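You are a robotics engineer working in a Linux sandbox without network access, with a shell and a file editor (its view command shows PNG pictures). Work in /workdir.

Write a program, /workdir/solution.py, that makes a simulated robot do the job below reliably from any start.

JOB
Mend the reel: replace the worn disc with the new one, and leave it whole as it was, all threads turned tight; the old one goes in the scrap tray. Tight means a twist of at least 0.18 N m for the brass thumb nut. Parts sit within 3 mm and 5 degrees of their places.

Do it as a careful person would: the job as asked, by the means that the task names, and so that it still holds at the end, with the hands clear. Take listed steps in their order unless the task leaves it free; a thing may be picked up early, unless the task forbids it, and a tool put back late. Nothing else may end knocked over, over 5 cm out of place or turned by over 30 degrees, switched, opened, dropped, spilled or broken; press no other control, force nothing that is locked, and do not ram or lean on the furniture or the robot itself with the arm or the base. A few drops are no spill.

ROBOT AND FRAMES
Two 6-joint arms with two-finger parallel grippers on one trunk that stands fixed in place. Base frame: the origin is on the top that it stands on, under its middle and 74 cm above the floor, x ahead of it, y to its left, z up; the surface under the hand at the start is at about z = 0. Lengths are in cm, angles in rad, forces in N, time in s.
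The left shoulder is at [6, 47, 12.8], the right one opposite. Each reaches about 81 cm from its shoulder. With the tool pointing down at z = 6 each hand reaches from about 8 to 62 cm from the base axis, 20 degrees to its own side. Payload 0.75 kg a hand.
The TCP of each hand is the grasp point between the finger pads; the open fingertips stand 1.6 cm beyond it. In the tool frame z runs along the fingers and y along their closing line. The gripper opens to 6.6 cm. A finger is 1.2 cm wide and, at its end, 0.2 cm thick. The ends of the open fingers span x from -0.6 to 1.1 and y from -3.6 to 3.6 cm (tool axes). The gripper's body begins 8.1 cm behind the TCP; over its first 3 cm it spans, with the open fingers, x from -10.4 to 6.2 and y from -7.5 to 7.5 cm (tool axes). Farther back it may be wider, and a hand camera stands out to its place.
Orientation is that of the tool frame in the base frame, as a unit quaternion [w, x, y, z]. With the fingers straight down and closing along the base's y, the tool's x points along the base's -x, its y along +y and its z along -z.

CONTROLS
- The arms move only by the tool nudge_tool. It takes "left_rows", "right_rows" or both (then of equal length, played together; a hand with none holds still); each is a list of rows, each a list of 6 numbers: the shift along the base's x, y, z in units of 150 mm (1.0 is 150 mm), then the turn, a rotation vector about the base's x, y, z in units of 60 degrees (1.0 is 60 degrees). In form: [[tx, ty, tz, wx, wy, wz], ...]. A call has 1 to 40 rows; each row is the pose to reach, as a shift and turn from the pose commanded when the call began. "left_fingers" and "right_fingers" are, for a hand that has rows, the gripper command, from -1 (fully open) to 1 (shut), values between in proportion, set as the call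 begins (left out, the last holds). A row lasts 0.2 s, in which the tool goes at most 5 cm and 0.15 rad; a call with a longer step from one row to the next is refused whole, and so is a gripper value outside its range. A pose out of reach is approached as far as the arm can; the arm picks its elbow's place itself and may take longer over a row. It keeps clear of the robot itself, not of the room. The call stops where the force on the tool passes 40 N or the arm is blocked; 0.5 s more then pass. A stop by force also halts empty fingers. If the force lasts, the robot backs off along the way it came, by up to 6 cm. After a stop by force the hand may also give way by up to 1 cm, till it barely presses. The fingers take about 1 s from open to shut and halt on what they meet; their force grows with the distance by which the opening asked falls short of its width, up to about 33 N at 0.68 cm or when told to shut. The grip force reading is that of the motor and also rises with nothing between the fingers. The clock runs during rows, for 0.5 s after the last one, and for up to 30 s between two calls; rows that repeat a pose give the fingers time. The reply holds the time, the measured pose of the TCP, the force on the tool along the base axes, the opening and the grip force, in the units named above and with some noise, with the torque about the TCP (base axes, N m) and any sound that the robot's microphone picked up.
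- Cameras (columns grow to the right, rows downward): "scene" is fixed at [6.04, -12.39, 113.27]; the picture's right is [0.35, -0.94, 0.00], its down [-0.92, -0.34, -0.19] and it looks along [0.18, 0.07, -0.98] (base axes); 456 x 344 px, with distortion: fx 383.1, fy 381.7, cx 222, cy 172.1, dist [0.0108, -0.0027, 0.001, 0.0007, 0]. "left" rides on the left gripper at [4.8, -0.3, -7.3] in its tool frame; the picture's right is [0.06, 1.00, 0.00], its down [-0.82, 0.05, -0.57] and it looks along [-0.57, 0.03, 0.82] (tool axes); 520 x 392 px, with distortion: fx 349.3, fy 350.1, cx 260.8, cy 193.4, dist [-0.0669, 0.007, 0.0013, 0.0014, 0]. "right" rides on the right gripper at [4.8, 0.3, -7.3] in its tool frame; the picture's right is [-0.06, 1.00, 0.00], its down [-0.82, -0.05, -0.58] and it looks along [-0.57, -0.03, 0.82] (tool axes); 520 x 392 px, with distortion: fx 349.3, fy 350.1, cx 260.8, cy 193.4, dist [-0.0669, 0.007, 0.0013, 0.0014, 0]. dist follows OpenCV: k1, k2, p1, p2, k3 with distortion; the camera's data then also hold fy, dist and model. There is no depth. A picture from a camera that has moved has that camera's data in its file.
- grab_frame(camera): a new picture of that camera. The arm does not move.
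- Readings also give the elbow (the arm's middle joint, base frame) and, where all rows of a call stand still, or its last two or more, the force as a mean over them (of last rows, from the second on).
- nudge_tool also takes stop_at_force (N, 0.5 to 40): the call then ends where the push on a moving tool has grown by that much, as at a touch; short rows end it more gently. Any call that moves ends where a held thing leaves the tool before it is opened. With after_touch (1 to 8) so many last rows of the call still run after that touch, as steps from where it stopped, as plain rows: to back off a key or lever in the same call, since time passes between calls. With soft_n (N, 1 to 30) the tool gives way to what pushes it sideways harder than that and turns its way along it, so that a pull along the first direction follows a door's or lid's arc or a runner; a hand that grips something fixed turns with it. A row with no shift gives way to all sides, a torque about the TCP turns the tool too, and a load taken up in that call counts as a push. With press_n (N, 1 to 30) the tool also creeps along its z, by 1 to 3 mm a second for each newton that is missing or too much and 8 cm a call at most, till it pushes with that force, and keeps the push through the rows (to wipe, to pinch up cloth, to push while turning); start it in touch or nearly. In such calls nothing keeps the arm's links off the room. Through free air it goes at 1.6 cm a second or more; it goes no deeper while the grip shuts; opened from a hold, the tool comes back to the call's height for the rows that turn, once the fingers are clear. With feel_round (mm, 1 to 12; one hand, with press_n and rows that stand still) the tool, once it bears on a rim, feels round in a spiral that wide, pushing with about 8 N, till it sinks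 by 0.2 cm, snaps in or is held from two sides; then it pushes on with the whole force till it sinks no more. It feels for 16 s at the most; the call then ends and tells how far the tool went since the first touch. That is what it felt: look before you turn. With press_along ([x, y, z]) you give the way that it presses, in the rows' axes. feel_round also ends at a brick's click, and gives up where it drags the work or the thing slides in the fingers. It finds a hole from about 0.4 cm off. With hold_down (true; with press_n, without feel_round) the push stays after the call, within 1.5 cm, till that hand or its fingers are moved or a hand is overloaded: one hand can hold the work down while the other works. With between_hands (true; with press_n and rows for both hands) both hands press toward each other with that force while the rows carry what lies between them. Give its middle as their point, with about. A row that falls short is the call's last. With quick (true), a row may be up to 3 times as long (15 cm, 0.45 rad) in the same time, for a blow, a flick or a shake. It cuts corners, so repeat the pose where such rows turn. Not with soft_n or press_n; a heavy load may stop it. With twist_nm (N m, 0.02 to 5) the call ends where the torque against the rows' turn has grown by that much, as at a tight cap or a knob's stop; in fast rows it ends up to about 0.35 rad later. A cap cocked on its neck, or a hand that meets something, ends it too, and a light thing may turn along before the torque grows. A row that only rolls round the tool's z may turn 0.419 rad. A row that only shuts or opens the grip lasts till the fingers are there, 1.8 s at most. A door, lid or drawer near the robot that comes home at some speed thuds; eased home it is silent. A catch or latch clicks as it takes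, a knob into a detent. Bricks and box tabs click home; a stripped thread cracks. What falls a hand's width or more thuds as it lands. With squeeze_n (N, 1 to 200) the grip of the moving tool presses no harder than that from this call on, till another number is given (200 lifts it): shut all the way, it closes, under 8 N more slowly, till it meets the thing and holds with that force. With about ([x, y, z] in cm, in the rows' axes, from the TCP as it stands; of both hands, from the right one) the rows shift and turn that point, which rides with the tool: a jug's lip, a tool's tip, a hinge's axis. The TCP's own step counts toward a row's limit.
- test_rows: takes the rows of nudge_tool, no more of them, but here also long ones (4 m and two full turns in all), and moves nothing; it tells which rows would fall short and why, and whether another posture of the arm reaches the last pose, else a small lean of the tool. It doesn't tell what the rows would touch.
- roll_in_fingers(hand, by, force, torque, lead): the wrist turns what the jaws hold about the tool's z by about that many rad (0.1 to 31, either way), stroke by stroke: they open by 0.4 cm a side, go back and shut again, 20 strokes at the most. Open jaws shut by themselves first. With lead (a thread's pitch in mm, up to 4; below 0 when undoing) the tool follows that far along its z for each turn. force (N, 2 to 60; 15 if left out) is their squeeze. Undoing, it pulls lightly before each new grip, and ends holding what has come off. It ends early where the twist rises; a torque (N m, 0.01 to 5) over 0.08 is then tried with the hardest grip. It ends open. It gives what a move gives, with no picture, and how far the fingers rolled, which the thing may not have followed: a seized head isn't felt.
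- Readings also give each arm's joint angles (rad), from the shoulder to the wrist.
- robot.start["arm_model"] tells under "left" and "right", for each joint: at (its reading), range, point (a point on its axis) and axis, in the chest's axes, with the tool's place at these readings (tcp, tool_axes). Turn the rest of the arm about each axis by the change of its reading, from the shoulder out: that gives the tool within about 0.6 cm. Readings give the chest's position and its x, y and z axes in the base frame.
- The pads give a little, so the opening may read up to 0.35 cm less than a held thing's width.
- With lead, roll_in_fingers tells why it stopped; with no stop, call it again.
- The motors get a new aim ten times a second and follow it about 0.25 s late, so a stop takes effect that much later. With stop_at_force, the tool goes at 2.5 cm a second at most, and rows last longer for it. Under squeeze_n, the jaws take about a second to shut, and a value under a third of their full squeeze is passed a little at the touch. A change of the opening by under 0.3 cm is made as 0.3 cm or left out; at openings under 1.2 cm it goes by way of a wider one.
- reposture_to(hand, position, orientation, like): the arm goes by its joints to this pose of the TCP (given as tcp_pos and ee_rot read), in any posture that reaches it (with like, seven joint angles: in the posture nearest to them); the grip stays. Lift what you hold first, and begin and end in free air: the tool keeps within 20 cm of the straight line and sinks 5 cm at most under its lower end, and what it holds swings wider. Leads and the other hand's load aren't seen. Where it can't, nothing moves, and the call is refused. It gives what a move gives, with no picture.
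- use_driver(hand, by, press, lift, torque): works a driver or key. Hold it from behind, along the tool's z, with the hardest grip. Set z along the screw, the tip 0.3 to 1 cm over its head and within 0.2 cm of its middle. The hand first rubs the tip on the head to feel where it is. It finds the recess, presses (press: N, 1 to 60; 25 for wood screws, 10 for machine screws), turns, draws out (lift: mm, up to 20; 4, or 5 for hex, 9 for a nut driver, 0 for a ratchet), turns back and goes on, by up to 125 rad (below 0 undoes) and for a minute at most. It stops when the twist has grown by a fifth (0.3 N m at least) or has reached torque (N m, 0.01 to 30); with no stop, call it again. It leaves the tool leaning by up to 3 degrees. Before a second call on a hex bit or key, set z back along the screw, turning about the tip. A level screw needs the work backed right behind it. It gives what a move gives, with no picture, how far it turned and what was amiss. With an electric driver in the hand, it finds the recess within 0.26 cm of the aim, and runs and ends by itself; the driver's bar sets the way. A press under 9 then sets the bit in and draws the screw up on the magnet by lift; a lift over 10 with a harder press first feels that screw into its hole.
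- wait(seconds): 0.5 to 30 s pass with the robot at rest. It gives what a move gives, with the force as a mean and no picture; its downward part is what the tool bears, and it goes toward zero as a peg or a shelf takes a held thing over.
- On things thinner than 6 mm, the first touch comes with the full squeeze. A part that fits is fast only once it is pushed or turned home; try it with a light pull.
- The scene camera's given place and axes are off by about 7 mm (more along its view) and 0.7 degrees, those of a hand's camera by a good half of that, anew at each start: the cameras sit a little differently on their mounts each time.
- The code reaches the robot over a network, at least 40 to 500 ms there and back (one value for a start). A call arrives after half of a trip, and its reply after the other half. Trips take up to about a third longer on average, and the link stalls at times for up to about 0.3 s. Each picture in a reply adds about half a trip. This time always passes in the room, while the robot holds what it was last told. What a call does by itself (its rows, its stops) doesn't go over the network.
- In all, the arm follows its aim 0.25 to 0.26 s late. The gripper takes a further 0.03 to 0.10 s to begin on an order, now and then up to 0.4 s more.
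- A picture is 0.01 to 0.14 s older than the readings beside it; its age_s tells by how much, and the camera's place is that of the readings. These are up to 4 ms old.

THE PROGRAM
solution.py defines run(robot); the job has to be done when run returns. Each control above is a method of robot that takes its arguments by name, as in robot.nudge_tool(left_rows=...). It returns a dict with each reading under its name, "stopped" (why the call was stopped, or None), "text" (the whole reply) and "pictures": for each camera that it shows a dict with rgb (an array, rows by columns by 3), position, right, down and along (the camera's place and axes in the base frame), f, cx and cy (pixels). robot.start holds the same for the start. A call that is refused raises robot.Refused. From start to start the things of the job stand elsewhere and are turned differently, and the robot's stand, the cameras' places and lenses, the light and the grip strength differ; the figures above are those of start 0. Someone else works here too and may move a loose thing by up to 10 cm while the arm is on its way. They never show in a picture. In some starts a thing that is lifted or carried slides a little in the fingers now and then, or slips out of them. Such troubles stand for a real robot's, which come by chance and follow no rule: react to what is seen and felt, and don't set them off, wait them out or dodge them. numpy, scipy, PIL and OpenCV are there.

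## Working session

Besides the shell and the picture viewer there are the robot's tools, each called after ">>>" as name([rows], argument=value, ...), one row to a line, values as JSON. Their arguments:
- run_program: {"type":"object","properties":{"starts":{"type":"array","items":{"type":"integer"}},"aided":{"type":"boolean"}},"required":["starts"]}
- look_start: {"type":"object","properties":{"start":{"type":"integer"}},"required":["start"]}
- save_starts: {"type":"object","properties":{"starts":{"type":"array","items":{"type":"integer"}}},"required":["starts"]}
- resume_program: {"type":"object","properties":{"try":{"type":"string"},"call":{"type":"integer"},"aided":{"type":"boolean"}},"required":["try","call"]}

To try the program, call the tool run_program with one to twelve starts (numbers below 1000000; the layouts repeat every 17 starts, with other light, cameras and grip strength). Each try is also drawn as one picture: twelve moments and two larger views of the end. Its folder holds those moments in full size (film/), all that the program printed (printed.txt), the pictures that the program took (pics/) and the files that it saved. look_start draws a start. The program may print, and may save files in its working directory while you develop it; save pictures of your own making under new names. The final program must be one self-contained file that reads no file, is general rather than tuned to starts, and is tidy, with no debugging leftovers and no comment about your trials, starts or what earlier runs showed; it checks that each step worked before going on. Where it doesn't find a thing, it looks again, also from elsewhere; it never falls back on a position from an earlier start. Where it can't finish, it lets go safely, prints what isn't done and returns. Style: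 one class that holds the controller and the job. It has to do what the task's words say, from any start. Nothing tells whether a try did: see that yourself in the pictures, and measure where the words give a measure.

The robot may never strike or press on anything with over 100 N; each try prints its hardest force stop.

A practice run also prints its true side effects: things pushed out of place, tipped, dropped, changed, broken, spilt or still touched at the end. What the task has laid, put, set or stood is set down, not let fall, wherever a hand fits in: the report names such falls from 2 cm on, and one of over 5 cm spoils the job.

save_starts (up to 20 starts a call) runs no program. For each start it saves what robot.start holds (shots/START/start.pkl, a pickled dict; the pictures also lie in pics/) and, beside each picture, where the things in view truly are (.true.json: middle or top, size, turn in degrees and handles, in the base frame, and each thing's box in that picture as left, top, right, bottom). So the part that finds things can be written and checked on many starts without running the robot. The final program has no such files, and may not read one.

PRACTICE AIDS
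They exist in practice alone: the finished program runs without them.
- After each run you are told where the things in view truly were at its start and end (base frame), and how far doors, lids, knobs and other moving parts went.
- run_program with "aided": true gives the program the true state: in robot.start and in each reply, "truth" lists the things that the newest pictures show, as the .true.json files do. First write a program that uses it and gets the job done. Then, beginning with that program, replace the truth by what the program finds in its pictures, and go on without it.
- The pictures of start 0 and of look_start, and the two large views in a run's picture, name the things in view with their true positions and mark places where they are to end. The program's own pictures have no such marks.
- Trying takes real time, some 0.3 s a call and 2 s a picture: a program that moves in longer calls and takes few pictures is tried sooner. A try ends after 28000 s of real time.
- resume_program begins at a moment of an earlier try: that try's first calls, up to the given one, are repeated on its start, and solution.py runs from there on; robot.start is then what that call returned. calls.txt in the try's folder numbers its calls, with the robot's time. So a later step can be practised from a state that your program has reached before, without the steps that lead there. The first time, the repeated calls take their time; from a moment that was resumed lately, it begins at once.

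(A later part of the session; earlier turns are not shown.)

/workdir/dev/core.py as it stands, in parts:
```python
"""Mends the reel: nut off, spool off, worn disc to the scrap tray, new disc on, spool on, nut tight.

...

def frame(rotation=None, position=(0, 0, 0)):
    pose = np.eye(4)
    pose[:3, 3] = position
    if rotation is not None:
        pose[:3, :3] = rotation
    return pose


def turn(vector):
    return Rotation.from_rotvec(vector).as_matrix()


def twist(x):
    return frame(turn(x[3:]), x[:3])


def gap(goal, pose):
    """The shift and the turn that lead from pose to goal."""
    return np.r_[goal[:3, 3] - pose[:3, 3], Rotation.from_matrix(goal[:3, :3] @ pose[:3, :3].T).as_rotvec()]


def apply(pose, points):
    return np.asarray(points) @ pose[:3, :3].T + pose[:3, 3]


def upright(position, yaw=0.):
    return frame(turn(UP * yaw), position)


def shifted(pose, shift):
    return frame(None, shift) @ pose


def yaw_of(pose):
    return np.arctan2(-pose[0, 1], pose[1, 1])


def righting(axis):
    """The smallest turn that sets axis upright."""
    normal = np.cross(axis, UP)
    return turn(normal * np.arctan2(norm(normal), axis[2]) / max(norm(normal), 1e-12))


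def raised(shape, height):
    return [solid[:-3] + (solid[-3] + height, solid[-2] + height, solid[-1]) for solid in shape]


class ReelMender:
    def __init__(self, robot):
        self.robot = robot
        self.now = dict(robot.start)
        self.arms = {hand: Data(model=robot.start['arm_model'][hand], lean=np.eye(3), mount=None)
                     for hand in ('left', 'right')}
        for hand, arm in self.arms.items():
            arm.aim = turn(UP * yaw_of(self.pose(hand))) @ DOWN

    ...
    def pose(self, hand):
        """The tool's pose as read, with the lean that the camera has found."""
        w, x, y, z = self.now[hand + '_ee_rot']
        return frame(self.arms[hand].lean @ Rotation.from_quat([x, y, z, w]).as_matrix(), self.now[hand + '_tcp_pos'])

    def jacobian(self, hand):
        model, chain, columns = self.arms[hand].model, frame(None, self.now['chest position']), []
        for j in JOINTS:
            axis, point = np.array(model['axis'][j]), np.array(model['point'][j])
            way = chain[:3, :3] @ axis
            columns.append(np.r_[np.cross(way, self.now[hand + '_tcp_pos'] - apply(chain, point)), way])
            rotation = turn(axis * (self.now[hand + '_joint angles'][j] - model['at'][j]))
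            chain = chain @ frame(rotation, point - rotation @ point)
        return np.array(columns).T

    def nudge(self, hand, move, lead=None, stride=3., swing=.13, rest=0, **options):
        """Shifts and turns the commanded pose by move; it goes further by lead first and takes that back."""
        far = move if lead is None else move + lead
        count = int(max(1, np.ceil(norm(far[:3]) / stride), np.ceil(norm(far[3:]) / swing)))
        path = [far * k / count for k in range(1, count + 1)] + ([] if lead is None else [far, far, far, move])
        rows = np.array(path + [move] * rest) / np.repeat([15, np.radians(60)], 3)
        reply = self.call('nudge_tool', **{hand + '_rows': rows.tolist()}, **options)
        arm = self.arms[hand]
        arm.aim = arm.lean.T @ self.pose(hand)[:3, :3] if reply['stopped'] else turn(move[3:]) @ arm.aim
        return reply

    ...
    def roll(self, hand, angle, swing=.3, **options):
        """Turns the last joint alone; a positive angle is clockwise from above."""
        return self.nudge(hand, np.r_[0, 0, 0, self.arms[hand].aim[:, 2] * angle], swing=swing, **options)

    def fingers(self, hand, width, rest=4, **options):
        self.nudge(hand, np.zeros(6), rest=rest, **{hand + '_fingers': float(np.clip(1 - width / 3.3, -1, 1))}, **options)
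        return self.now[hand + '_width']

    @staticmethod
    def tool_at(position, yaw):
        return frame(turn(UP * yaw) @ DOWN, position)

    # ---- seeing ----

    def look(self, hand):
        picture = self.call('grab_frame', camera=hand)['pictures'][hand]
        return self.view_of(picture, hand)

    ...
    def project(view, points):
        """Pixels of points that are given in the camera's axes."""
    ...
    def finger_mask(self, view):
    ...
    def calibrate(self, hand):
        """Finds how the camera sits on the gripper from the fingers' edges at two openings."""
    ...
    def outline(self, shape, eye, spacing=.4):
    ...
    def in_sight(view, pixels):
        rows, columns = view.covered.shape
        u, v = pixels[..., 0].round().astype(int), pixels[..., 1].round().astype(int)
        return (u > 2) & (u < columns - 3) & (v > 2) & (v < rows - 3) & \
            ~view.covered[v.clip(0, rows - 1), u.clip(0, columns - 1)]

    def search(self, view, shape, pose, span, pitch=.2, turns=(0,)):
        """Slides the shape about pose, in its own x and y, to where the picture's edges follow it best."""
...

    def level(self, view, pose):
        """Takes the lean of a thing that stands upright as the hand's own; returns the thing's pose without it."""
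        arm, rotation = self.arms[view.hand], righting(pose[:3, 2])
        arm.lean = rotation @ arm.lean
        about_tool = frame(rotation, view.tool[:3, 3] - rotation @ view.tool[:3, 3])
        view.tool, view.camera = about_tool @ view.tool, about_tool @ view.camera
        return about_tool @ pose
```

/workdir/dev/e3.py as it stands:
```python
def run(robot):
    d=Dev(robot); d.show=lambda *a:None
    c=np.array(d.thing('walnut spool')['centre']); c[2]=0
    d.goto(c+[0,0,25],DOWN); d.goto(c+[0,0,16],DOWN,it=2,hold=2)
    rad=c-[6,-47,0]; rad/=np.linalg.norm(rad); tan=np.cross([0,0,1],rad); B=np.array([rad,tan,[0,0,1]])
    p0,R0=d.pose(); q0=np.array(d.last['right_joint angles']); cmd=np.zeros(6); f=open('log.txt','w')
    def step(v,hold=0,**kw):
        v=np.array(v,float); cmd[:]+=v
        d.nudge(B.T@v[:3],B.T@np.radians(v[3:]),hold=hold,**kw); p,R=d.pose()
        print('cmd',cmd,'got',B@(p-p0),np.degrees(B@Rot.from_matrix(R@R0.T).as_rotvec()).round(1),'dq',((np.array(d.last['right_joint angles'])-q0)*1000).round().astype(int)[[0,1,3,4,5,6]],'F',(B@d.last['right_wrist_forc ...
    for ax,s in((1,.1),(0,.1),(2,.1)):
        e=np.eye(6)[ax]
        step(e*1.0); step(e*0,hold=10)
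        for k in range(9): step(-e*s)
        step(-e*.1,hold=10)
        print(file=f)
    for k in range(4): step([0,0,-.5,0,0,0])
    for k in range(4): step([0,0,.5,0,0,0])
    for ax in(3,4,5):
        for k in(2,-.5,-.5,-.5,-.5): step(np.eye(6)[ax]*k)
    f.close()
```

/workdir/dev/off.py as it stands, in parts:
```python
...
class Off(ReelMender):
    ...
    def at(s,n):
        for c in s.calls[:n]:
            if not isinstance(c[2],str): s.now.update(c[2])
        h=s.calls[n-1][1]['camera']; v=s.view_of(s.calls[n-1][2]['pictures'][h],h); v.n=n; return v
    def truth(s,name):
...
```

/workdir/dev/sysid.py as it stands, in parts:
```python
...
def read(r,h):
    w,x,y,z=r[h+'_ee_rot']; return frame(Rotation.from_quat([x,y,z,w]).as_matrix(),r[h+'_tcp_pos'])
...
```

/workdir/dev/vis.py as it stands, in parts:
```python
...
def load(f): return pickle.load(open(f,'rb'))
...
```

View /workdir/viz/a.png

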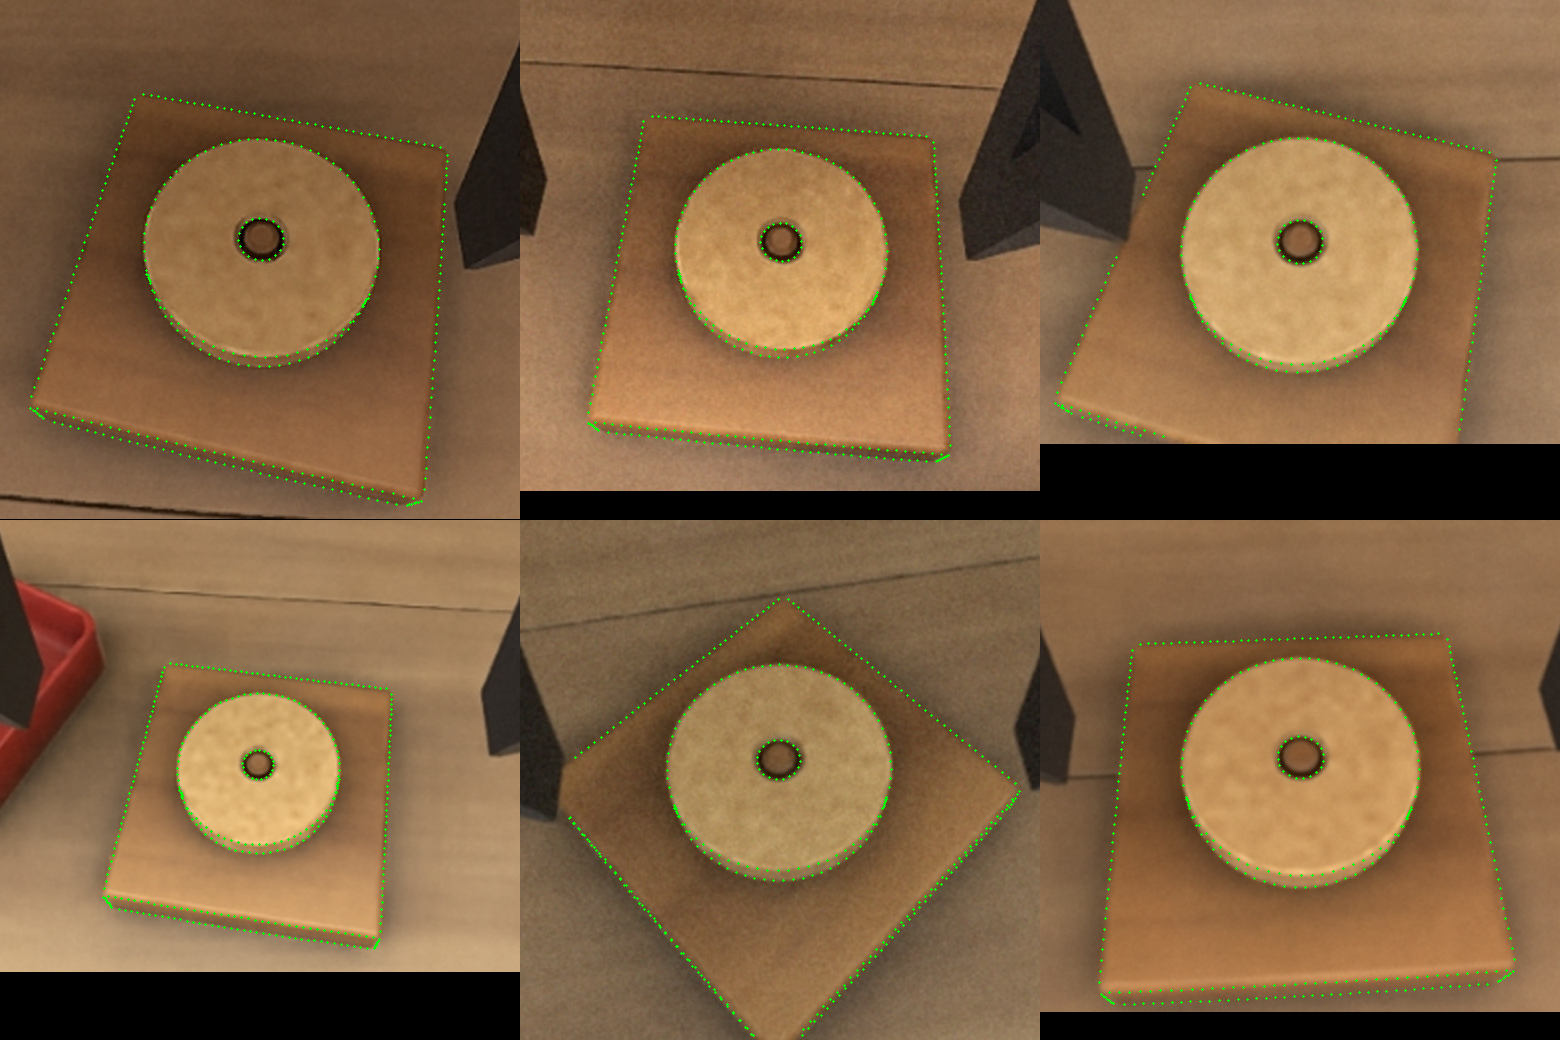

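```bash
cd /workdir && cp dev/core.py dev/core_old.py && python - <<'E'
s=open('dev/core_old.py').read()
seeing=s[s.index("    @staticmethod\n    def project("):s.index("    def level(self")]
helpers=s[s.index("def frame("):s.index("class ReelMender:")]
open('dev/seeing.txt','w').write(seeing); open('dev/helpers.txt','w').write(helpers)
E
cat > dev/head.txt <<'E'
"""Mends the reel: nut off, spool off, worn disc to the scrap tray, new disc on, spool on, nut tight.

Lengths are in cm. The arms' readings are some millimetres and degrees off, so every part is measured
with the hand camera, by fitting its outline to the picture's edges, just before it is touched.
"""
from types import SimpleNamespace as Data

import cv2
import numpy as np
from numpy.linalg import inv, norm
from scipy.optimize import least_squares
from scipy.spatial.transform import Rotation

UP = np.array([0., 0., 1.])
DOWN = np.diag([-1., 1., -1.])
OTHER = {'left': 'right', 'right': 'left'}
JOINTS = [0, 1, 3, 4, 5, 6]
PLAY = np.array([.003, .005, .004, .001, .001, .003])    # how far friction lets each joint trail, rad
TIP = 1.6           # the fingertips beyond the TCP
STUD = 8.85         # the spindle's top
CRUISE = 11.        # the height at which things pass over the reel
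PITCH = .125        # of the nut's thread
STROKE = 5.2        # how far the wrist turns the nut in one grip, rad
SURVEY = [('right', -30), ('left', 11), ('left', 29), ('right', -9)]
TABLE = np.stack(np.meshgrid(np.arange(-10., 56), np.arange(-55., 56), 0., indexing='ij'), -1)[:, :, 0]

# Shapes are lists of ('round', x, y, radius, z0, z1, edges) and ('box', x0, x1, y0, y1, z0, z1, edges).
# The edges that show well: t far top, n near top, b near bottom, s sides; h marks a hole, which hides nothing.
PLATE = [('round', 0, 0, 5.6, 2.51, 3.27, 'tb')]
BASE = PLATE + [('box', -6.72, 8.26, -7.01, 7.01, 0, 2.29, 'tnbs'), ('box', 5.2, 7.3, -3.7, 3.7, 2.2, 4, ''),
                ('box', -1.2, 1.2, 7, 9.25, 0, .2, 'tb'), ('box', -1.2, 1.2, -9.25, -7, 0, .2, 'tb'),
                ('round', 0, 8.29, .39, .2, .68, 'tb'), ('round', 0, -8.29, .39, .2, .68, 'tb'),
                ('round', 0, 0, .4, 3.8, STUD, 's')]
SPOOL = [('round', 0, 0, 5.2, 0, .5, ''), ('round', 0, 0, 4.8, .5, 2.5, ''), ('round', 0, 0, 5.2, 2.55, 2.78, 'tb'),
         ('round', 0, 0, 1.36, 3, 4.3, 'bs')]
KNOBS = [('round', 0, y, r, z0, z1, edges) for y in (-3.89, 3.89)
         for r, z0, z1, edges in ((.77, 4.2, 4.75, 'ts'), (.8, 3, 4.2, ''))]
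BORE = [('round', 0, 0, 1.36, 4.3, 4.4, 'tnh'), ('round', 0, 0, .5, 4.3, 4.4, 'tnh')]
NUT = [('round', 0, 0, 1.5, .8, 1.8, 'tnbs'), ('round', 0, 0, .42, 1, 1.8, 'tnh'), ('round', 0, 0, .85, 0, .8, '')]
DISC = [('round', 0, 0, 2.4, 0, .9, 'tnbs'), ('round', 0, 0, .5, 0, .9, 'tnh')]
TRAY = [('box', -4.5, 4.5, -5.5, 5.5, 0, 2.8, 'tnb')]


E
cat > dev/body1.txt <<'E'
class ReelMender:
    def __init__(self, robot):
        self.robot = robot
        self.now = dict(robot.start)
        self.arms = {hand: Data(model=robot.start['arm_model'][hand], lean=np.eye(3), doubt=.06, mount=None,
                                part=None, held=None, parked=False) for hand in OTHER}
        for hand, arm in self.arms.items():
            arm.aim = turn(UP * yaw_of(self.pose(hand))) @ DOWN
            arm.shoulder = np.add(self.now['chest position'], arm.model['point'][1])

        # core: the round solids, which look alike at any turn; rests: the heights at which it may be found;
        # grip: the TCP from its foot; seat: its foot on the reel; mouth: where its hole begins.
        def thing(name, shape, core, radius, top, rests, turns=0, **more):
            return Data(name=name, shape=shape, core=core, radius=radius, top=top, rests=rests, pose=None,
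                        turns=np.radians(np.arange(0, turns + 1, 5)), **more)
        disc = dict(width=4.8, gape=6.6, squeeze=20, grip=(.3, 0, 1.8), seat=3.8, mouth=0)
        self.worn = thing('worn disc', DISC, DISC, 2.4, .9, (0, 3), **disc)
        self.new = thing('new disc', DISC, DISC, 2.4, .9, (0, 2.2), **disc)
        self.spool = thing('spool', SPOOL + KNOBS + BORE, SPOOL + BORE, 5.2, 5, (0, 3.6), 175,
                           width=2.75, gape=3.7, squeeze=200, grip=(.3, 0, 4.9), seat=3.6, mouth=1.1)
        self.nut = thing('nut', NUT, NUT, 1.5, 1.8, (0, 3, 7),
                         width=3, gape=4.2, squeeze=25, grip=(.1, 0, 2), seat=8, mouth=0)
        self.tray = thing('scrap tray', TRAY, None, 7, 2.8, (0,), 175)
        self.reel = thing('reel', BASE, PLATE + raised(SPOOL, 3.6) + raised(NUT, 8), 10.5, 9.8, (0,), 355)
        self.stack = [self.worn, self.spool, self.nut]
        self.taken = []
        self.free = self.spool_yaw = self.block = None

    # ---- moving ----

    def call(self, control, **arguments):
        reply = getattr(self.robot, control)(**arguments)
        self.now.update(reply)
        return reply

    def lean(self, hand):
        """The turn from the read pose to the true one; it goes round with the first joint."""
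        heading = turn(UP * self.now[hand + '_joint angles'][0])
        return heading @ self.arms[hand].lean @ heading.T

    def pose(self, hand):
        w, x, y, z = self.now[hand + '_ee_rot']
        return frame(self.lean(hand) @ Rotation.from_quat([x, y, z, w]).as_matrix(), self.now[hand + '_tcp_pos'])

    def lead(self, hand, move):
        """The way that a command has to go beyond move, as friction makes each turning joint trail."""
        model, chain, columns = self.arms[hand].model, frame(None, self.now['chest position']), []
        for j in JOINTS:
            axis, point = np.array(model['axis'][j]), np.array(model['point'][j])
            way = chain[:3, :3] @ axis
            columns.append(np.r_[np.cross(way, self.now[hand + '_tcp_pos'] - apply(chain, point)), way])
            rotation = turn(axis * (self.now[hand + '_joint angles'][j] - model['at'][j]))
            chain = chain @ frame(rotation, point - rotation @ point)
        jacobian = np.array(columns).T
        return jacobian @ (PLAY * np.clip(np.linalg.lstsq(jacobian, move, rcond=1e-3)[0] / .002, -1, 1))

    def nudge(self, hand, move, lead=None, stride=3., swing=.13, rest=0, **options):
        """Shifts and turns the commanded pose by move; it goes further by lead first and takes that back."""
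        count = int(max(1, np.ceil(norm(move[:3]) / stride), np.ceil(norm(move[3:]) / swing)))
        path = [move * k / count for k in range(1, count + 1)]
        if lead is not None:
            path = [row + lead for row in path + [move] * 3] + [move]
        rows = np.array(path + [move] * rest) / np.repeat([15, np.radians(60)], 3)
        reply = self.call('nudge_tool', **{hand + '_rows': rows.tolist()}, **options)
        arm = self.arms[hand]
        arm.aim = self.lean(hand).T @ self.pose(hand)[:3, :3] if reply['stopped'] else turn(move[3:]) @ arm.aim
        part = arm.part
        if part and ('left the tool' in (reply['stopped'] or '') or self.now[hand + '_width'] < part.width - 1):
            part.pose, arm.part = self.pose(hand) @ arm.held, None
            raise RuntimeError(f'the {part.name} slipped out of the fingers')
        return reply

    def miss(self, hand, goal):
        move = gap(goal, self.pose(hand))
        return np.r_[move[:3], self.lean(hand).T @ move[3:]]

    def go(self, hand, goal, within=.4, tries=4):
        """A straight move that is corrected until the readings agree with goal."""
        for _ in range(tries):
            move = self.miss(hand, goal)
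            if max(norm(move[:3]), norm(move[3:]) * 6) < within:
                return
            stopped = self.nudge(hand, move, self.lead(hand, move), 2 if self.arms[hand].part else 3)['stopped']
            if stopped:
                raise RuntimeError(f'the {hand} hand was stopped: {stopped}')
        if norm(self.miss(hand, goal)[:3]) > within + 1.5:
            raise RuntimeError(f'the {hand} hand did not get to {goal[:3, 3].round()}')

    def reaches(self, hand, position, spare=0.):
        return norm(position + 20 * UP - self.arms[hand].shoulder, axis=-1) < 60 - spare

    def rise(self, hand, height):
        """Goes straight up, and toward the shoulder as far as the reach asks for it."""
        goal = self.pose(hand)
        if goal[2, 3] < height - .5:
            goal[2, 3] = height
            while not self.reaches(hand, goal[:3, 3]):
                goal[:2, 3] += (self.arms[hand].shoulder - goal[:3, 3])[:2] * .01
            self.go(hand, goal, 1)

    def travel(self, hand, goal, within=.4):
        """Takes the tool to goal over all that stands on the table and round the mast."""
        arm = self.arms[hand]
        if not self.arms[OTHER[hand]].parked and (hand == 'left' or goal[1, 3] > -20):
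            self.stand_by(OTHER[hand])
        arm.parked = False
        here, there = self.pose(hand)[:3, 3], goal[:3, 3]
        way = (there - here)[:2]
        if norm(way) > 7:
            height = CRUISE + (arm.part.grip[2] if arm.part else TIP)
            self.rise(hand, height)
            over = shifted(goal, UP * max(0, height - there[2]))
            share = -here[:2] @ way / (way @ way)
            nearest = here[:2] + share * way
            if .1 < share < .9 and norm(nearest) < 14:
                self.go(hand, frame(goal[:3, :3], [*nearest * 16 / norm(nearest), max(over[2, 3], here[2])]), 2)
            self.go(hand, over, 1)
        self.go(hand, goal, within)

    def stand_by(self, hand):
        self.rise(hand, 15)
        self.go(hand, self.tool_at([20, np.sign(self.arms[hand].shoulder[1]) * 33, 32]), 2)
        self.arms[hand].parked = True

    def slide(self, hand, goal, pace=.25, slack=0.):
        """Goes straight up or down to goal in short steps; returns the way that is left if it is held up."""
        sense, left = np.sign(self.miss(hand, goal)[2]), []
        while True:
            move = self.miss(hand, goal)
            left.append(move[2] * sense)
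            if left[-1] < .1:
                return 0.
            if len(left) > 4 and left[-4] - left[-1] < .8 * pace:
                self.nudge(hand, np.r_[0, 0, -2.5 * pace * sense, 0, 0, 0])
                return left[-1]
            move[:2] *= .7 * max(0, 1 - slack / (norm(move[:2]) + 1e-9))
            move[2], move[3:] = sense * pace, .4 * move[3:]
            if len(left) == 1:
                move = move + 1.5 * self.lead(hand, np.r_[0, 0, sense, 0, 0, 0])
            if self.nudge(hand, move)['stopped']:
                return left[-1]

    def roll(self, hand, angle, swing=.3, **options):
        """Turns the last joint alone; a positive angle is clockwise from above."""
        return self.nudge(hand, np.r_[0, 0, 0, self.arms[hand].aim[:, 2] * angle], swing=swing, **options)

    def fingers(self, hand, width, **options):
        self.nudge(hand, np.zeros(6), rest=4, **{hand + '_fingers': float(np.clip(1 - width / 3.3, -1, 1))}, **options)
        return self.now[hand + '_width']

    @staticmethod
    def tool_at(position, yaw=0.):
        return frame(turn(UP * yaw) @ DOWN, position)

    # ---- seeing ----

    def look(self, hand):
        return self.view_of(self.call('grab_frame', camera=hand)['pictures'][hand], hand)

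    def view_of(self, picture, hand):
        rgb = np.asarray(picture['rgb'], np.float32)
        view = Data(lens=picture, rgb=rgb, tone=cv2.GaussianBlur(np.log(rgb + 25), (0, 0), .8), hand=hand,
                    tool=self.pose(hand), width=self.now[hand + '_width'])
        mount = self.arms[hand].mount
        if mount is None:
            axes = Rotation.from_matrix(np.array([picture[k] for k in ('right', 'down', 'along')]).T).as_matrix()
            mount = inv(view.tool) @ frame(axes, picture['position'])
        view.mount, view.camera = mount, view.tool @ mount
        view.covered = self.finger_mask(view)
        smooth = cv2.GaussianBlur(view.tone, (0, 0), 1.2)
        dx, dy = (cv2.Sobel(smooth, cv2.CV_32F, *order) / 4 for order in ((1, 0), (0, 1)))
        xx, xy, yy = (3 * (a * b).sum(-1) - 8 * a.mean(-1) * b.mean(-1) for a, b in ((dx, dx), (dx, dy), (dy, dy)))
        view.grain = np.float32(np.dstack([xx - yy, 2 * xy]) * (~view.covered / (xx + yy + .03 ** 2))[..., None])
        return view

E
cat > dev/body2.txt <<'E'
    def level(self, view, pose):
        """Takes the lean of a thing that stands upright as the hand's own; returns the thing's pose without it."""
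        arm, rotation = self.arms[view.hand], righting(pose[:3, 2])
        heading = turn(UP * self.now[view.hand + '_joint angles'][0])
        arm.lean, arm.doubt = heading.T @ rotation @ heading @ arm.lean, .012
        about_tool = frame(rotation, view.tool[:3, 3] - rotation @ view.tool[:3, 3])
        view.tool, view.camera = about_tool @ view.tool, about_tool @ view.camera
        return about_tool @ pose

    def tones(self, view, points, blur=1.):
        """The picture's colours at points of the room, and which of these points are in sight."""
        pixels = self.project(view, apply(inv(view.camera), points)).astype(np.float32)
        tones = cv2.remap(cv2.GaussianBlur(view.tone, (0, 0), blur), np.array(pixels, ndmin=3), None, cv2.INTER_LINEAR)
        return tones.reshape(points.shape), self.in_sight(view, pixels)

    @staticmethod
    def is_red(tones):
        return tones @ [1, -2, 1] > .25

    # ---- finding ----

    def survey(self, hand, y, x=17):
        """A picture from high above, looking straight down."""
        self.travel(hand, frame(turn([0, .55, 0]) @ DOWN, [x, y, 32]), 1)
        self.arms[hand].parked = abs(y) > 25
        if self.arms[hand].mount is None:
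            self.calibrate(hand)
        return self.look(hand)

    def map_table(self, views):
        """Marks the places that show bare table in every picture."""
        seen, other = np.zeros((2,) + TABLE.shape[:2], bool)
        for view in views:
            tones, shown = self.tones(view, TABLE, 3)
            tint = tones - np.median(tones[shown], 0)
            seen |= shown
            other |= shown & ((abs(tint @ [1, 0, -1]) > .2) | (abs(tint @ [1, -2, 1]) > .14) | (abs(tint.mean(-1) + .1) > .6))
        self.free = seen & ~other

    def spot(self, view, thing):
        """Searches a whole picture for a thing; returns how well it matches, and its pose."""
        if thing is self.tray:
            tones, shown = self.tones(view, TABLE + 1.5 * UP)
            count, labels, stats, _ = cv2.connectedComponentsWithStats(np.uint8(shown & self.is_red(tones)))
            blobs = [(stats[k, 4] / 100, upright(TABLE[labels == k].mean(0))) for k in range(1, count) if 25 < stats[k, 4] < 150]
            return max(blobs, key=lambda blob: blob[0], default=(0, None))
        tiles = [upright((x, y, z)) for x in range(0, 60, 12) for y in range(-60, 61, 12) for z in thing.rests]
        hits = [self.search(view, thing.core, tile, 6, .25) for tile in tiles
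                if (abs(self.project(view, (inv(view.camera) @ tile)[:3, 3]) - [260, 196]) < [330, 270]).all()]
        for hit in sorted(hits, key=lambda hit: -hit.score)[:6]:
            found = self.fit(view, thing.core, hit.pose, [1, 1, 1, .03, .03, .01])
            if found.match > .72 and found.seen > .6 and self.looks_like(view, thing, found.pose):
                return hit.score, upright(found.pose[:3, 3])
        return 0, None

    def looks_like(self, view, thing, pose):
        """Tells the dark disc from the pale one."""
        if thing.shape is not DISC:
            return True
        face, shown = self.tones(view, apply(pose, ring(1.5, .9)))
        dark = np.median(face[shown, 0]) < np.median(view.tone[~view.covered, 0]) - .2
        return dark == (thing is self.worn)

    def find(self, thing, views=()):
        """Finds a thing in the given pictures, else in new ones from more and more places."""
        score, pose = max((self.spot(view, thing) for view in views), key=lambda hit: hit[0], default=(0, None))
        last = 0 if thing.pose is None else thing.pose[1, 3]
        places = sorted(SURVEY, key=lambda place: abs(place[1] - last))
        for hand, y, x in [(hand, y + shift, x) for shift, x in ((0, 17), (-6, 24), (5, 12)) for hand, y in places]:
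            if score:
                break
            score, pose = self.spot(self.survey(hand, y, x), thing)
        if not score:
            raise LookupError(f'the {thing.name} is nowhere to be seen')
        thing.pose = pose

    def measure(self, view, thing, span):
        """Corrects a thing's pose, and the hand's lean, by a close picture; tells whether the thing was there."""
        shape = thing.shape
        if thing is self.reel:
            shape = shape + [solid for part in self.stack for solid in raised(part.core, part.seat)]
        pose = self.search(view, shape, thing.pose, span, .2, thing.turns if span > 2 else (0,)).pose
        doubt = self.arms[view.hand].doubt * (2 if thing is self.reel else .3 if thing is self.tray else 1)
        found = self.fit(view, shape, pose, [1, 1, 1, doubt, doubt, .05 if len(thing.turns) > 1 else .001])
        if found.match < .55 or found.seen < .3:
            return False
        pose = found.pose if thing is self.tray else self.level(view, found.pose)
        thing.pose = upright(pose[:3, 3], yaw_of(pose))
        return True

    def sight(self, hand, thing):
        """Measures a thing from two heights."""
        self.fingers(hand, 6.6)
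        back = np.clip(thing.radius - 3.5, 0, 1.5)
        for offset, span in (((-3 - back, 0, 10), 4.4), ((-back, 0, 6 if thing is self.tray else 4), 1.4)):
            self.travel(hand, self.tool_at(thing.pose[:3, 3] + offset + thing.top * UP))
            view = self.look(hand)
            if not self.measure(view, thing, span):
                self.find(thing, [view])
                raise RuntimeError(f'the {thing.name} was not where it had been')
        return view

    def in_hand(self, hand):
        """Measures how the held part sits in the fingers; returns the picture with that part covered."""
        arm, view = self.arms[hand], self.look(hand)
        part = arm.part
        guesses = [view.tool @ shifted(arm.held, UP * slid) @ twist([0, 0, 0, 0, 0, 0]) for slid in (0, .4, .8)]
        hit = max((self.search(view, part.shape, guess, .8, .1, (-.2, -.1, 0, .1, .2) if part is self.spool else (0,))
                   for guess in guesses), key=lambda hit: hit.score)
        found = self.fit(view, part.shape, hit.pose, [.5, .5, .5, .1, .1, .1 if part is self.spool else .001])
        if found.match < .5:
            raise RuntimeError(f'the {part.name} does not sit well in the fingers')
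        arm.held = inv(view.tool) @ found.pose
        rims = np.vstack([ring(part.radius + .15, z) for z in (0, min(part.top, 3))])
        hull = cv2.convexHull(self.project(view, apply(inv(view.mount) @ arm.held, rims)).astype(np.int32))
        view.covered = cv2.fillConvexPoly(np.uint8(view.covered), hull, 1) > 0
        view.grain[view.covered] = 0
        return view

    def free_place(self, part, hands):
        """A place on the bare table, within reach of the hands and near the reel, with room for part and fingers."""
        room = cv2.distanceTransform(np.uint8(self.free), cv2.DIST_L2, 5) - 1.5
        things = [(thing.pose[:3, 3], thing.radius) for thing in (self.reel, self.tray, self.spool, self.nut, self.worn, self.new)
                  if thing is not part and thing.pose is not None]
        for position, radius in things + [(self.block, 6), (np.zeros(3), 9)] + self.taken:
            room = np.minimum(room, norm((TABLE - position)[..., :2], axis=-1) - radius)
        score = np.minimum(room - max(part.radius, 3.5), 4) - .06 * norm(TABLE - self.reel.pose[:3, 3], axis=-1)
        for hand in hands:
            score[~self.reaches(hand, TABLE + 15 * UP, 1) | (norm(TABLE - self.arms[hand].shoulder, axis=-1) < 25)] = -np.inf
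        best = np.unravel_index(score.argmax(), score.shape)
        if not room[best] > part.radius:
            raise LookupError(f'there is no room to put the {part.name} down')
        return TABLE[best]

    # ---- handling ----

    def grip(self, hand, part, squeeze=None):
        if abs(self.fingers(hand, 0, squeeze_n=squeeze or part.squeeze) - part.width + .1) > .4:
            raise RuntimeError(f'the fingers missed the {part.name}')
        self.arms[hand].part, self.arms[hand].held = part, inv(self.pose(hand)) @ part.pose

    def release(self, hand, width=None):
        arm = self.arms[hand]
        part, arm.part = arm.part, None
        pose = self.pose(hand) @ arm.held
        part.pose = upright(pose[:3, 3], yaw_of(pose))
        self.fingers(hand, width or part.width + 1)

    def holding_at(self, hand, position, yaw=None):
        """The tool's pose that holds its part upright at position, and turned by yaw or half a turn more."""
        held = self.arms[hand].held
        tool = self.tool_at((0, 0, 0))
        if yaw is not None:
            tool = self.tool_at((0, 0, 0), half_turn(yaw - yaw_of(tool @ held)))
        if self.arms[hand].part is not self.nut:
            tool = frame(righting((tool @ held)[:3, 2])) @ tool
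        return shifted(tool, position - (tool @ held)[:3, 3])

    def pick(self, hand, part):
        """Takes a part from where it lies and lifts it clear."""
        self.sight(hand, part)
        if part is self.new and part.pose[2, 3] > 1.5:
            self.block = part.pose[:3, 3]
        yaw = half_turn(yaw_of(part.pose)) if part is self.spool else 0.
        goal = self.tool_at(part.pose[:3, 3] + turn(UP * yaw) @ part.grip, yaw)
        self.fingers(hand, part.gape)
        self.go(hand, shifted(goal, 2 * UP), .15)
        self.go(hand, goal, .12)
        self.grip(hand, part)
        lift = STUD + .7 - part.seat if part in self.stack else 2.
        if self.slide(hand, shifted(self.pose(hand), lift * UP), .5, .1) > .3:
            raise RuntimeError(f'the {part.name} does not come up')
        if part in self.stack:
            self.stack.remove(part)

    def set_down(self, hand, position):
        """Lowers the held part until something bears it; tells whether that is at about the height of position."""
        self.go(hand, self.holding_at(hand, position + 1.8 * UP))
        return .1 < self.slide(hand, self.holding_at(hand, position - 1.3 * UP), slack=.2) < 2.4

    def park(self, hand, hands=None):
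        """Puts the held part on the table where the hands can get it."""
        part = self.arms[hand].part
        for _ in range(3):
            place = self.free_place(part, hands or [hand])
            self.travel(hand, self.holding_at(hand, place + 6 * UP))
            self.in_hand(hand)
            if self.set_down(hand, place):
                self.release(hand)
                return self.rise(hand, self.pose(hand)[2, 3] + 4)
            self.taken.append((place, 8))
        raise RuntimeError(f'the {part.name} found no rest on the table')

    def fetch(self, hand, part):
        """Gets a part into the hand; the other hand passes it over the table where this one cannot reach it."""
        if not self.reaches(hand, part.pose[:3, 3] * [1, 1, 0] + 12 * UP):
            self.pick(OTHER[hand], part)
            self.park(OTHER[hand], OTHER)
        self.pick(hand, part)

    # ---- the nut ----

    def wind(self, angle):
        """Turns the right wrist to that reading."""
        self.roll('right', angle - self.now['right_joint angles'][6])

    def take_hold(self, height, squeeze=None):
        """Grips the nut on its stud, where its foot is at that height."""
        self.nut.pose = shifted(self.reel.pose, height * UP)
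        self.go('right', self.tool_at(self.nut.pose[:3, 3] + UP * self.nut.grip[2], yaw_of(self.pose('right'))), .14)
        self.grip('right', self.nut, squeeze)

    def comes_off(self):
        """Pulls lightly at the held nut, and lets it back if the thread holds it."""
        start, force = self.pose('right')[2, 3], self.now['right_wrist_force'][2]
        for pulled in (1, 2):
            self.nudge('right', np.r_[UP, 0, 0, 0], rest=2)
            if self.pose('right')[2, 3] > start + .8:
                return True
            if self.now['right_wrist_force'][2] < force - 10:
                break
        self.nudge('right', np.r_[-pulled * UP, 0, 0, 0])
        return False

    def unscrew(self):
        self.sight('right', self.reel)
        self.fingers('right', self.nut.gape)
        height = self.nut.seat
        for _ in range(14):
            self.wind(STROKE / 2)
            self.take_hold(height)
            self.roll('right', -STROKE)
            height = min(STUD, height + PITCH * STROKE / 2 / np.pi)
            if height > STUD - .25 and self.comes_off():
                self.stack.remove(self.nut)
                self.rise('right', self.pose('right')[2, 3] + 1.5)
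                self.roll('right', yaw_of(self.pose('right')))
                self.arms['right'].held = inv(self.tool_at(self.nut.grip))
                return
            self.release('right')
        raise RuntimeError('the nut does not come off')

    def screw(self):
        pass

    # ---- the job ----

    def thread(self, part):
        """Leads the held part's hole onto the spindle and down it."""
        def at(height):
            yaw = yaw_of(self.reel.pose) + self.spool_yaw if part is self.spool else None
            return self.holding_at('right', self.reel.pose[:3, 3] + height * UP, yaw)
        rim = STUD - part.mouth
        self.travel('right', at(STUD + 1.6))
        view = self.in_hand('right')
        if part is not self.spool and not self.measure(view, self.reel, 1):
            raise RuntimeError('the spindle is not to be seen')
        self.go('right', at(rim + 1.6), .08, 6)
        if part is self.nut:
            return self.slide('right', at(rim - 1))
        if self.slide('right', at(rim - .8)):
            self.nudge('right', np.zeros(6), rest=2, press_n=5, feel_round=4)
        aside = self.miss('right', at(0))[:3] * [-1, -1, 0]
        self.slide('right', shifted(at(part.seat + .8), aside), .4, .1)
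        if not .6 < self.slide('right', shifted(at(part.seat - 1), aside), slack=.15) < 1.4:
            raise RuntimeError(f'the {part.name} does not go down the spindle')

    def put_on(self, part):
        self.fetch('right', part)
        self.thread(part)
        self.release('right')
        self.stack.append(part)
        self.rise('right', 13)
        self.fingers('right', 6.6)
        self.go('right', self.tool_at(self.reel.pose[:3, 3] + [0, 0, 13.5]))
        view = self.look('right')
        self.measure(view, self.reel, 1)
        self.measure(view, part, 1)

    def scrap(self):
        hand = 'right' if self.reaches('right', self.tray.pose[:3, 3] * [1, 1, 0] + 13 * UP) else 'left'
        self.sight(hand, self.tray)
        self.fetch(hand, self.worn)
        place = apply(self.tray.pose, (0, 0, .4))
        self.travel(hand, self.holding_at(hand, place + 4.5 * UP))
        view = self.in_hand(hand)
        tones, shown = self.tones(view, apply(self.tray.pose, np.vstack([ring(3.6, .4), ring(2.8, .4)])))
        if self.is_red(tones[shown]).mean() < .8 or not self.set_down(hand, place):
            raise RuntimeError('the scrap tray is not under the hand')
        self.release(hand)
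        self.rise(hand, 8)
        self.fingers(hand, 6.6)
        self.measure(self.look(hand), self.worn, 1.4)

    def look_round(self):
        for hand in OTHER:
            self.rise(hand, 33)
        views = [self.survey(hand, y) for hand, y in SURVEY]
        self.map_table(views)
        for thing in (self.reel, self.new, self.tray):
            self.find(thing, views)
        self.block = self.new.pose[:3, 3]
        view = self.sight('right', self.reel)
        self.reel.turns = (0, 0)
        for part in self.stack:
            part.pose = shifted(self.reel.pose, part.seat * UP)
        pose = self.search(view, SPOOL + KNOBS, self.spool.pose, 0, turns=self.spool.turns).pose
        self.spool_yaw = yaw_of(self.fit(view, SPOOL + KNOBS, pose, [.1, .1, .1, .01, .01, .1]).pose) - yaw_of(self.reel.pose)

E
cat >> dev/helpers.txt <<'E'
def ring(radius, z):
    angles = np.arange(24) * np.pi / 12
    return np.c_[radius * np.cos(angles), radius * np.sin(angles), z + 0 * angles]


def half_turn(angle):
    """The smallest angle that differs from the given one by half turns."""
    return (angle + np.pi / 2) % np.pi - np.pi / 2


E
cat dev/head.txt dev/helpers.txt dev/body1.txt dev/seeing.txt dev/body2.txt > dev/core.py && rm dev/{head,helpers,body1,seeing,body2}.txt
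cat > dev/hooks.py <<'E'


# ======== development only ========
import pickle, traceback, time, functools
np.set_printoptions(precision=2, suppress=True, linewidth=200)
def deg(x): return np.r_[x[:3], np.degrees(x[3:])]
class Recorder:
    def __init__(s, robot):
        s.r = robot; s.start = robot.start; s.Refused = robot.Refused; s.calls = []
    def __getattr__(s, name):
        def f(**kw):
            try: rep = getattr(s.r, name)(**kw)
            except s.r.Refused as e:
                s.calls.append((name, kw, 'REFUSED ' + str(e))); raise
            s.calls.append((name, kw, rep)); return rep
        return f
LOG = open('log.txt', 'w')
def log(*a):
    print(*a, file=LOG); LOG.flush()
def short(a): return a.name if hasattr(a, 'name') else str(a) if isinstance(a, (str, float, int)) else '.'
class DevMender(ReelMender):
    shots = 0; states = {}
    def n(s): return len(s.robot.calls)
    def state(s, tag, h='right'):
        l = s.now
        log('#%d' % s.n(), tag, '| t', l['t'], 'p', l[h + '_tcp_pos'], 'yaw %.1f' % np.degrees(yaw_of(s.pose(h))), 'F', l[h + '_wrist_force'], 'T', l[h + '_wrist_torque'], 'q6', l[h + '_joint angles'][6], 'w', l[h + '_width'], 'gf', l[h + '_gripper_force'], s.tr(s.arms[h].part))
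    def call(s, control, **kw):
        rep = super().call(control, **kw)
        keys = ('t:', 'left', 'right', 'chest', 'taken', 'truth')
        extra = [l for l in rep['text'].split('\n') if not l.startswith(keys)]
        if extra: log('#%d' % s.n(), '!', control, extra)
        if control == 'grab_frame': s.states[s.n()] = {h: (a.lean, a.mount) for h, a in s.arms.items()}
        return rep
    def go(s, hand, goal, *a, **kw):
        n = s.n(); super().go(hand, goal, *a, **kw)
        if s.n() > n: log('#%d' % s.n(), '  go', hand[0], goal[:3, 3], 'n', s.n() - n, 'miss', deg(gap(goal, s.pose(hand))))
    def slide(s, hand, goal, *a, **kw):
        n = s.n(); r = super().slide(hand, goal, *a, **kw)
        P = [c[2] for c in s.robot.calls[n:]]
        log('#%d' % s.n(), '  slide', hand[0], goal[:3, 3], 'left %.2f' % r, 'F', s.now[hand + '_wrist_force'], s.tr(s.arms[hand].part))
        log('      ~', ' '.join('%d,%d,%d/%.0f' % (*np.round((p[hand + '_tcp_pos'] - goal[:3, 3]) * 100), p[hand + '_wrist_force'][2]) for p in P))
        return r
    def look(s, hand):
        v = super().look(hand); v.n = s.n(); return v
    def fit(s, view, shape, pose, doubt):
        r = super().fit(view, shape, pose, doubt)
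        log('#%d' % view.n, '  fit', len(shape), r.pose[:3, 3], 'yaw %.1f' % np.degrees(yaw_of(r.pose)), 'z', np.degrees(r.pose[:2, 2]).round(1), 'm %.2f s %.2f' % (r.match, r.seen))
        im = view.rgb[:, :, ::-1].astype(np.uint8).copy(); T = inv(view.camera) @ r.pose
        uv = s.project(view, apply(T, s.outline(shape, inv(T)[:3, 3])[0]))
        for (u, v), ok in zip(uv, s.in_sight(view, uv)):
            if ok: im[int(round(v)), int(round(u))] = (0, 255, 0); im[int(round(v)), int(round(u)) + 1] = (0, 255, 0)
        s.shots += 1; cv2.imwrite('fit_%03d_%03d.jpg' % (view.n, s.shots), im, [cv2.IMWRITE_JPEG_QUALITY, 93])
        return r
    def truth(s, name):
        for t in s.now.get('truth', []):
            if t['name'] == name or t['name'].endswith(' ' + name): return t
    def tr(s, part):
        t = part and s.truth(part.name)
        return 'TRUE %s yaw %s tilt %s' % (t['centre'], t['yaw'], t['tilt']) if t else ''
    def in_hand(s, hand):
        v = super().in_hand(hand); H = s.arms[hand].held
        log('#%d' % s.n(), '  held', H[:3, 3], 'tilt', np.degrees(H[:2, 2]).round(1), s.tr(s.arms[hand].part)); return v
def traced(name):
    def f(s, *a, **kw):
        log('#%d' % s.n(), '>', name, *map(short, a), 't', s.now['t'])
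        try: return getattr(ReelMender, name)(s, *a, **kw)
        except (RuntimeError, LookupError) as e:
            if not getattr(e, 'told', 0): log('#%d' % s.n(), '! SETBACK in', name, e); e.told = 1
            raise
    setattr(DevMender, name, f)
for name in 'find sight pick park fetch unscrew screw thread put_on scrap recover tighten'.split():
    if hasattr(ReelMender, name): traced(name)
def run(robot):
    rec = Recorder(robot); m = DevMender(rec)
    try: script(m)
    except Exception: log(traceback.format_exc()); raise
    finally:
        pickle.dump((rec.start, rec.calls, m.arms, m.states), open('rec.pkl', 'wb'))
E
cat > dev/e7.py <<'E'
def script(m):
    h='right'
    try:
        m.look_round(); m.unscrew(); m.park(h); m.pick(h,m.spool); m.park(h); m.scrap(); m.put_on(m.new); m.put_on(m.spool)
        m.fetch(h,m.nut); m.thread(m.nut); m.state('on stud')
    except (RuntimeError,LookupError) as e: print(e); m.look(h); return
    m.release(h); height=STUD-.1
    for k in range(11):
        m.wind(-2.6); m.take_hold(height,10); m.state('hold'); r=m.roll(h,5.2,swing=.2,twist_nm=.1); m.state('turned'); height-=.1
        if r['stopped']: break
        m.release(h)
    m.release(h); m.wind(-1); m.take_hold(8,200); m.state('firm')
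    for k in range(30):
        m.roll(h,.015,rest=5); m.state('twist')
        if abs(m.now['right_wrist_torque'][2])>.75: break
    m.release(h); m.rise(h,16); m.look(h)
E
sed -i 's/s.st,s.calls,arms=pickle.load(open(run+.\/rec.pkl.,.rb.))/s.st,s.calls,arms,*rest=pickle.load(open(run+"\/rec.pkl","rb")); s.states=rest[0] if rest else {}/; s/        h=s.calls\[n-1\]\[1\]\[.camera.\];/        for h,(l,mo) in s.states.get(n,{}).items(): s.arms[h].lean=l\n        h=s.calls[n-1][1]["camera"];/' dev/off.py
cat dev/core.py dev/hooks.py dev/e7.py > solution.py; python -c "
import ast;ast.parse(open('solution.py').read())"; python - <<'E'
import pickle
st=pickle.load(open('/workdir/shots/0/start.pkl','rb')); print(st['arm_model']['right']['point'][:2],st['chest position'])
E
```

```text
[[6.0, -47.0, -4.8], [6.0, -47.0, 0.0]] [0.02, -0.01, 12.8]
```

>>> run_program(starts=[0,7], aided=true)

```text
start 0: the program ran to its end; ended at 186 s after 87 calls; force stops 0; side effects: tr nut is still touched; picture: runs/012_start0/film.png
truly, at the start (base frame, cm): new disc middle [19.9, 4.8, 2.7], turned -99.0 degrees; walnut spool middle [28.0, -17.0, 6.1], turned -90.0 degrees; brass thumb nut middle [28.0, -17.0, 8.9], turned -90.0 degrees; scrap top [19.7, 27.4, 0.4], turned -63.0 degrees; spares block middle [19.9, 4.8, 1.6], turned -99.0 degrees; scrap tray middle [19.7, 27.4, 1.4], turned -63.0 degrees; reel leaflet middle [63.9, -28.1, 13.3], turned -88.0 degrees
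truly, at the end (base frame, cm): new disc middle [19.9, 4.8, 2.7], turned -99.0 degrees; walnut spool middle [28.0, -17.0, 6.1], turned -90.0 degrees; brass thumb nut middle [27.1, -16.7, 12.8], turned 147.0 degrees; scrap top [19.7, 27.4, 0.4], turned -63.0 degrees; spares block middle [19.9, 4.8, 1.6], turned -99.0 degrees; scrap tray middle [19.7, 27.4, 1.4], turned -63.0 degrees; reel leaflet middle [63.9, -28.1, 13.3], turned -88.0 degrees
the right hand did not get to [ 10. -21.  13.]

start 7: the program ran to its end; ended at 170 s after 83 calls; force stops 0; side effects: tr nut is still touched; picture: runs/012_start7/film.png
truly, at the start (base frame, cm): new disc middle [12.0, -10.9, 2.7], turned -123.0 degrees; walnut spool middle [23.0, -32.0, 6.1], turned -90.0 degrees; brass thumb nut middle [23.0, -32.0, 8.9], turned -90.0 degrees; scrap top [28.1, -15.2, 0.4], turned -115.0 degrees; reel leaflet middle [51.6, -39.2, 13.3], turned -78.0 degrees; scrap tray middle [28.1, -15.2, 1.4], turned -115.0 degrees; spares block middle [12.0, -10.9, 1.6], turned -123.0 degrees
truly, at the end (base frame, cm): new disc middle [12.0, -10.9, 2.7], turned -123.0 degrees; walnut spool middle [23.0, -32.0, 6.1], turned -90.0 degrees; brass thumb nut middle [22.1, -31.4, 13.0], turned 142.0 degrees; scrap tray middle [28.1, -15.2, 1.4], turned -115.0 degrees; spares block middle [12.0, -10.9, 1.6], turned -123.0 degrees; reel leaflet middle [51.6, -39.2, 13.3], turned -78.0 degrees
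the right hand did not get to [  6. -25.  13.]
```

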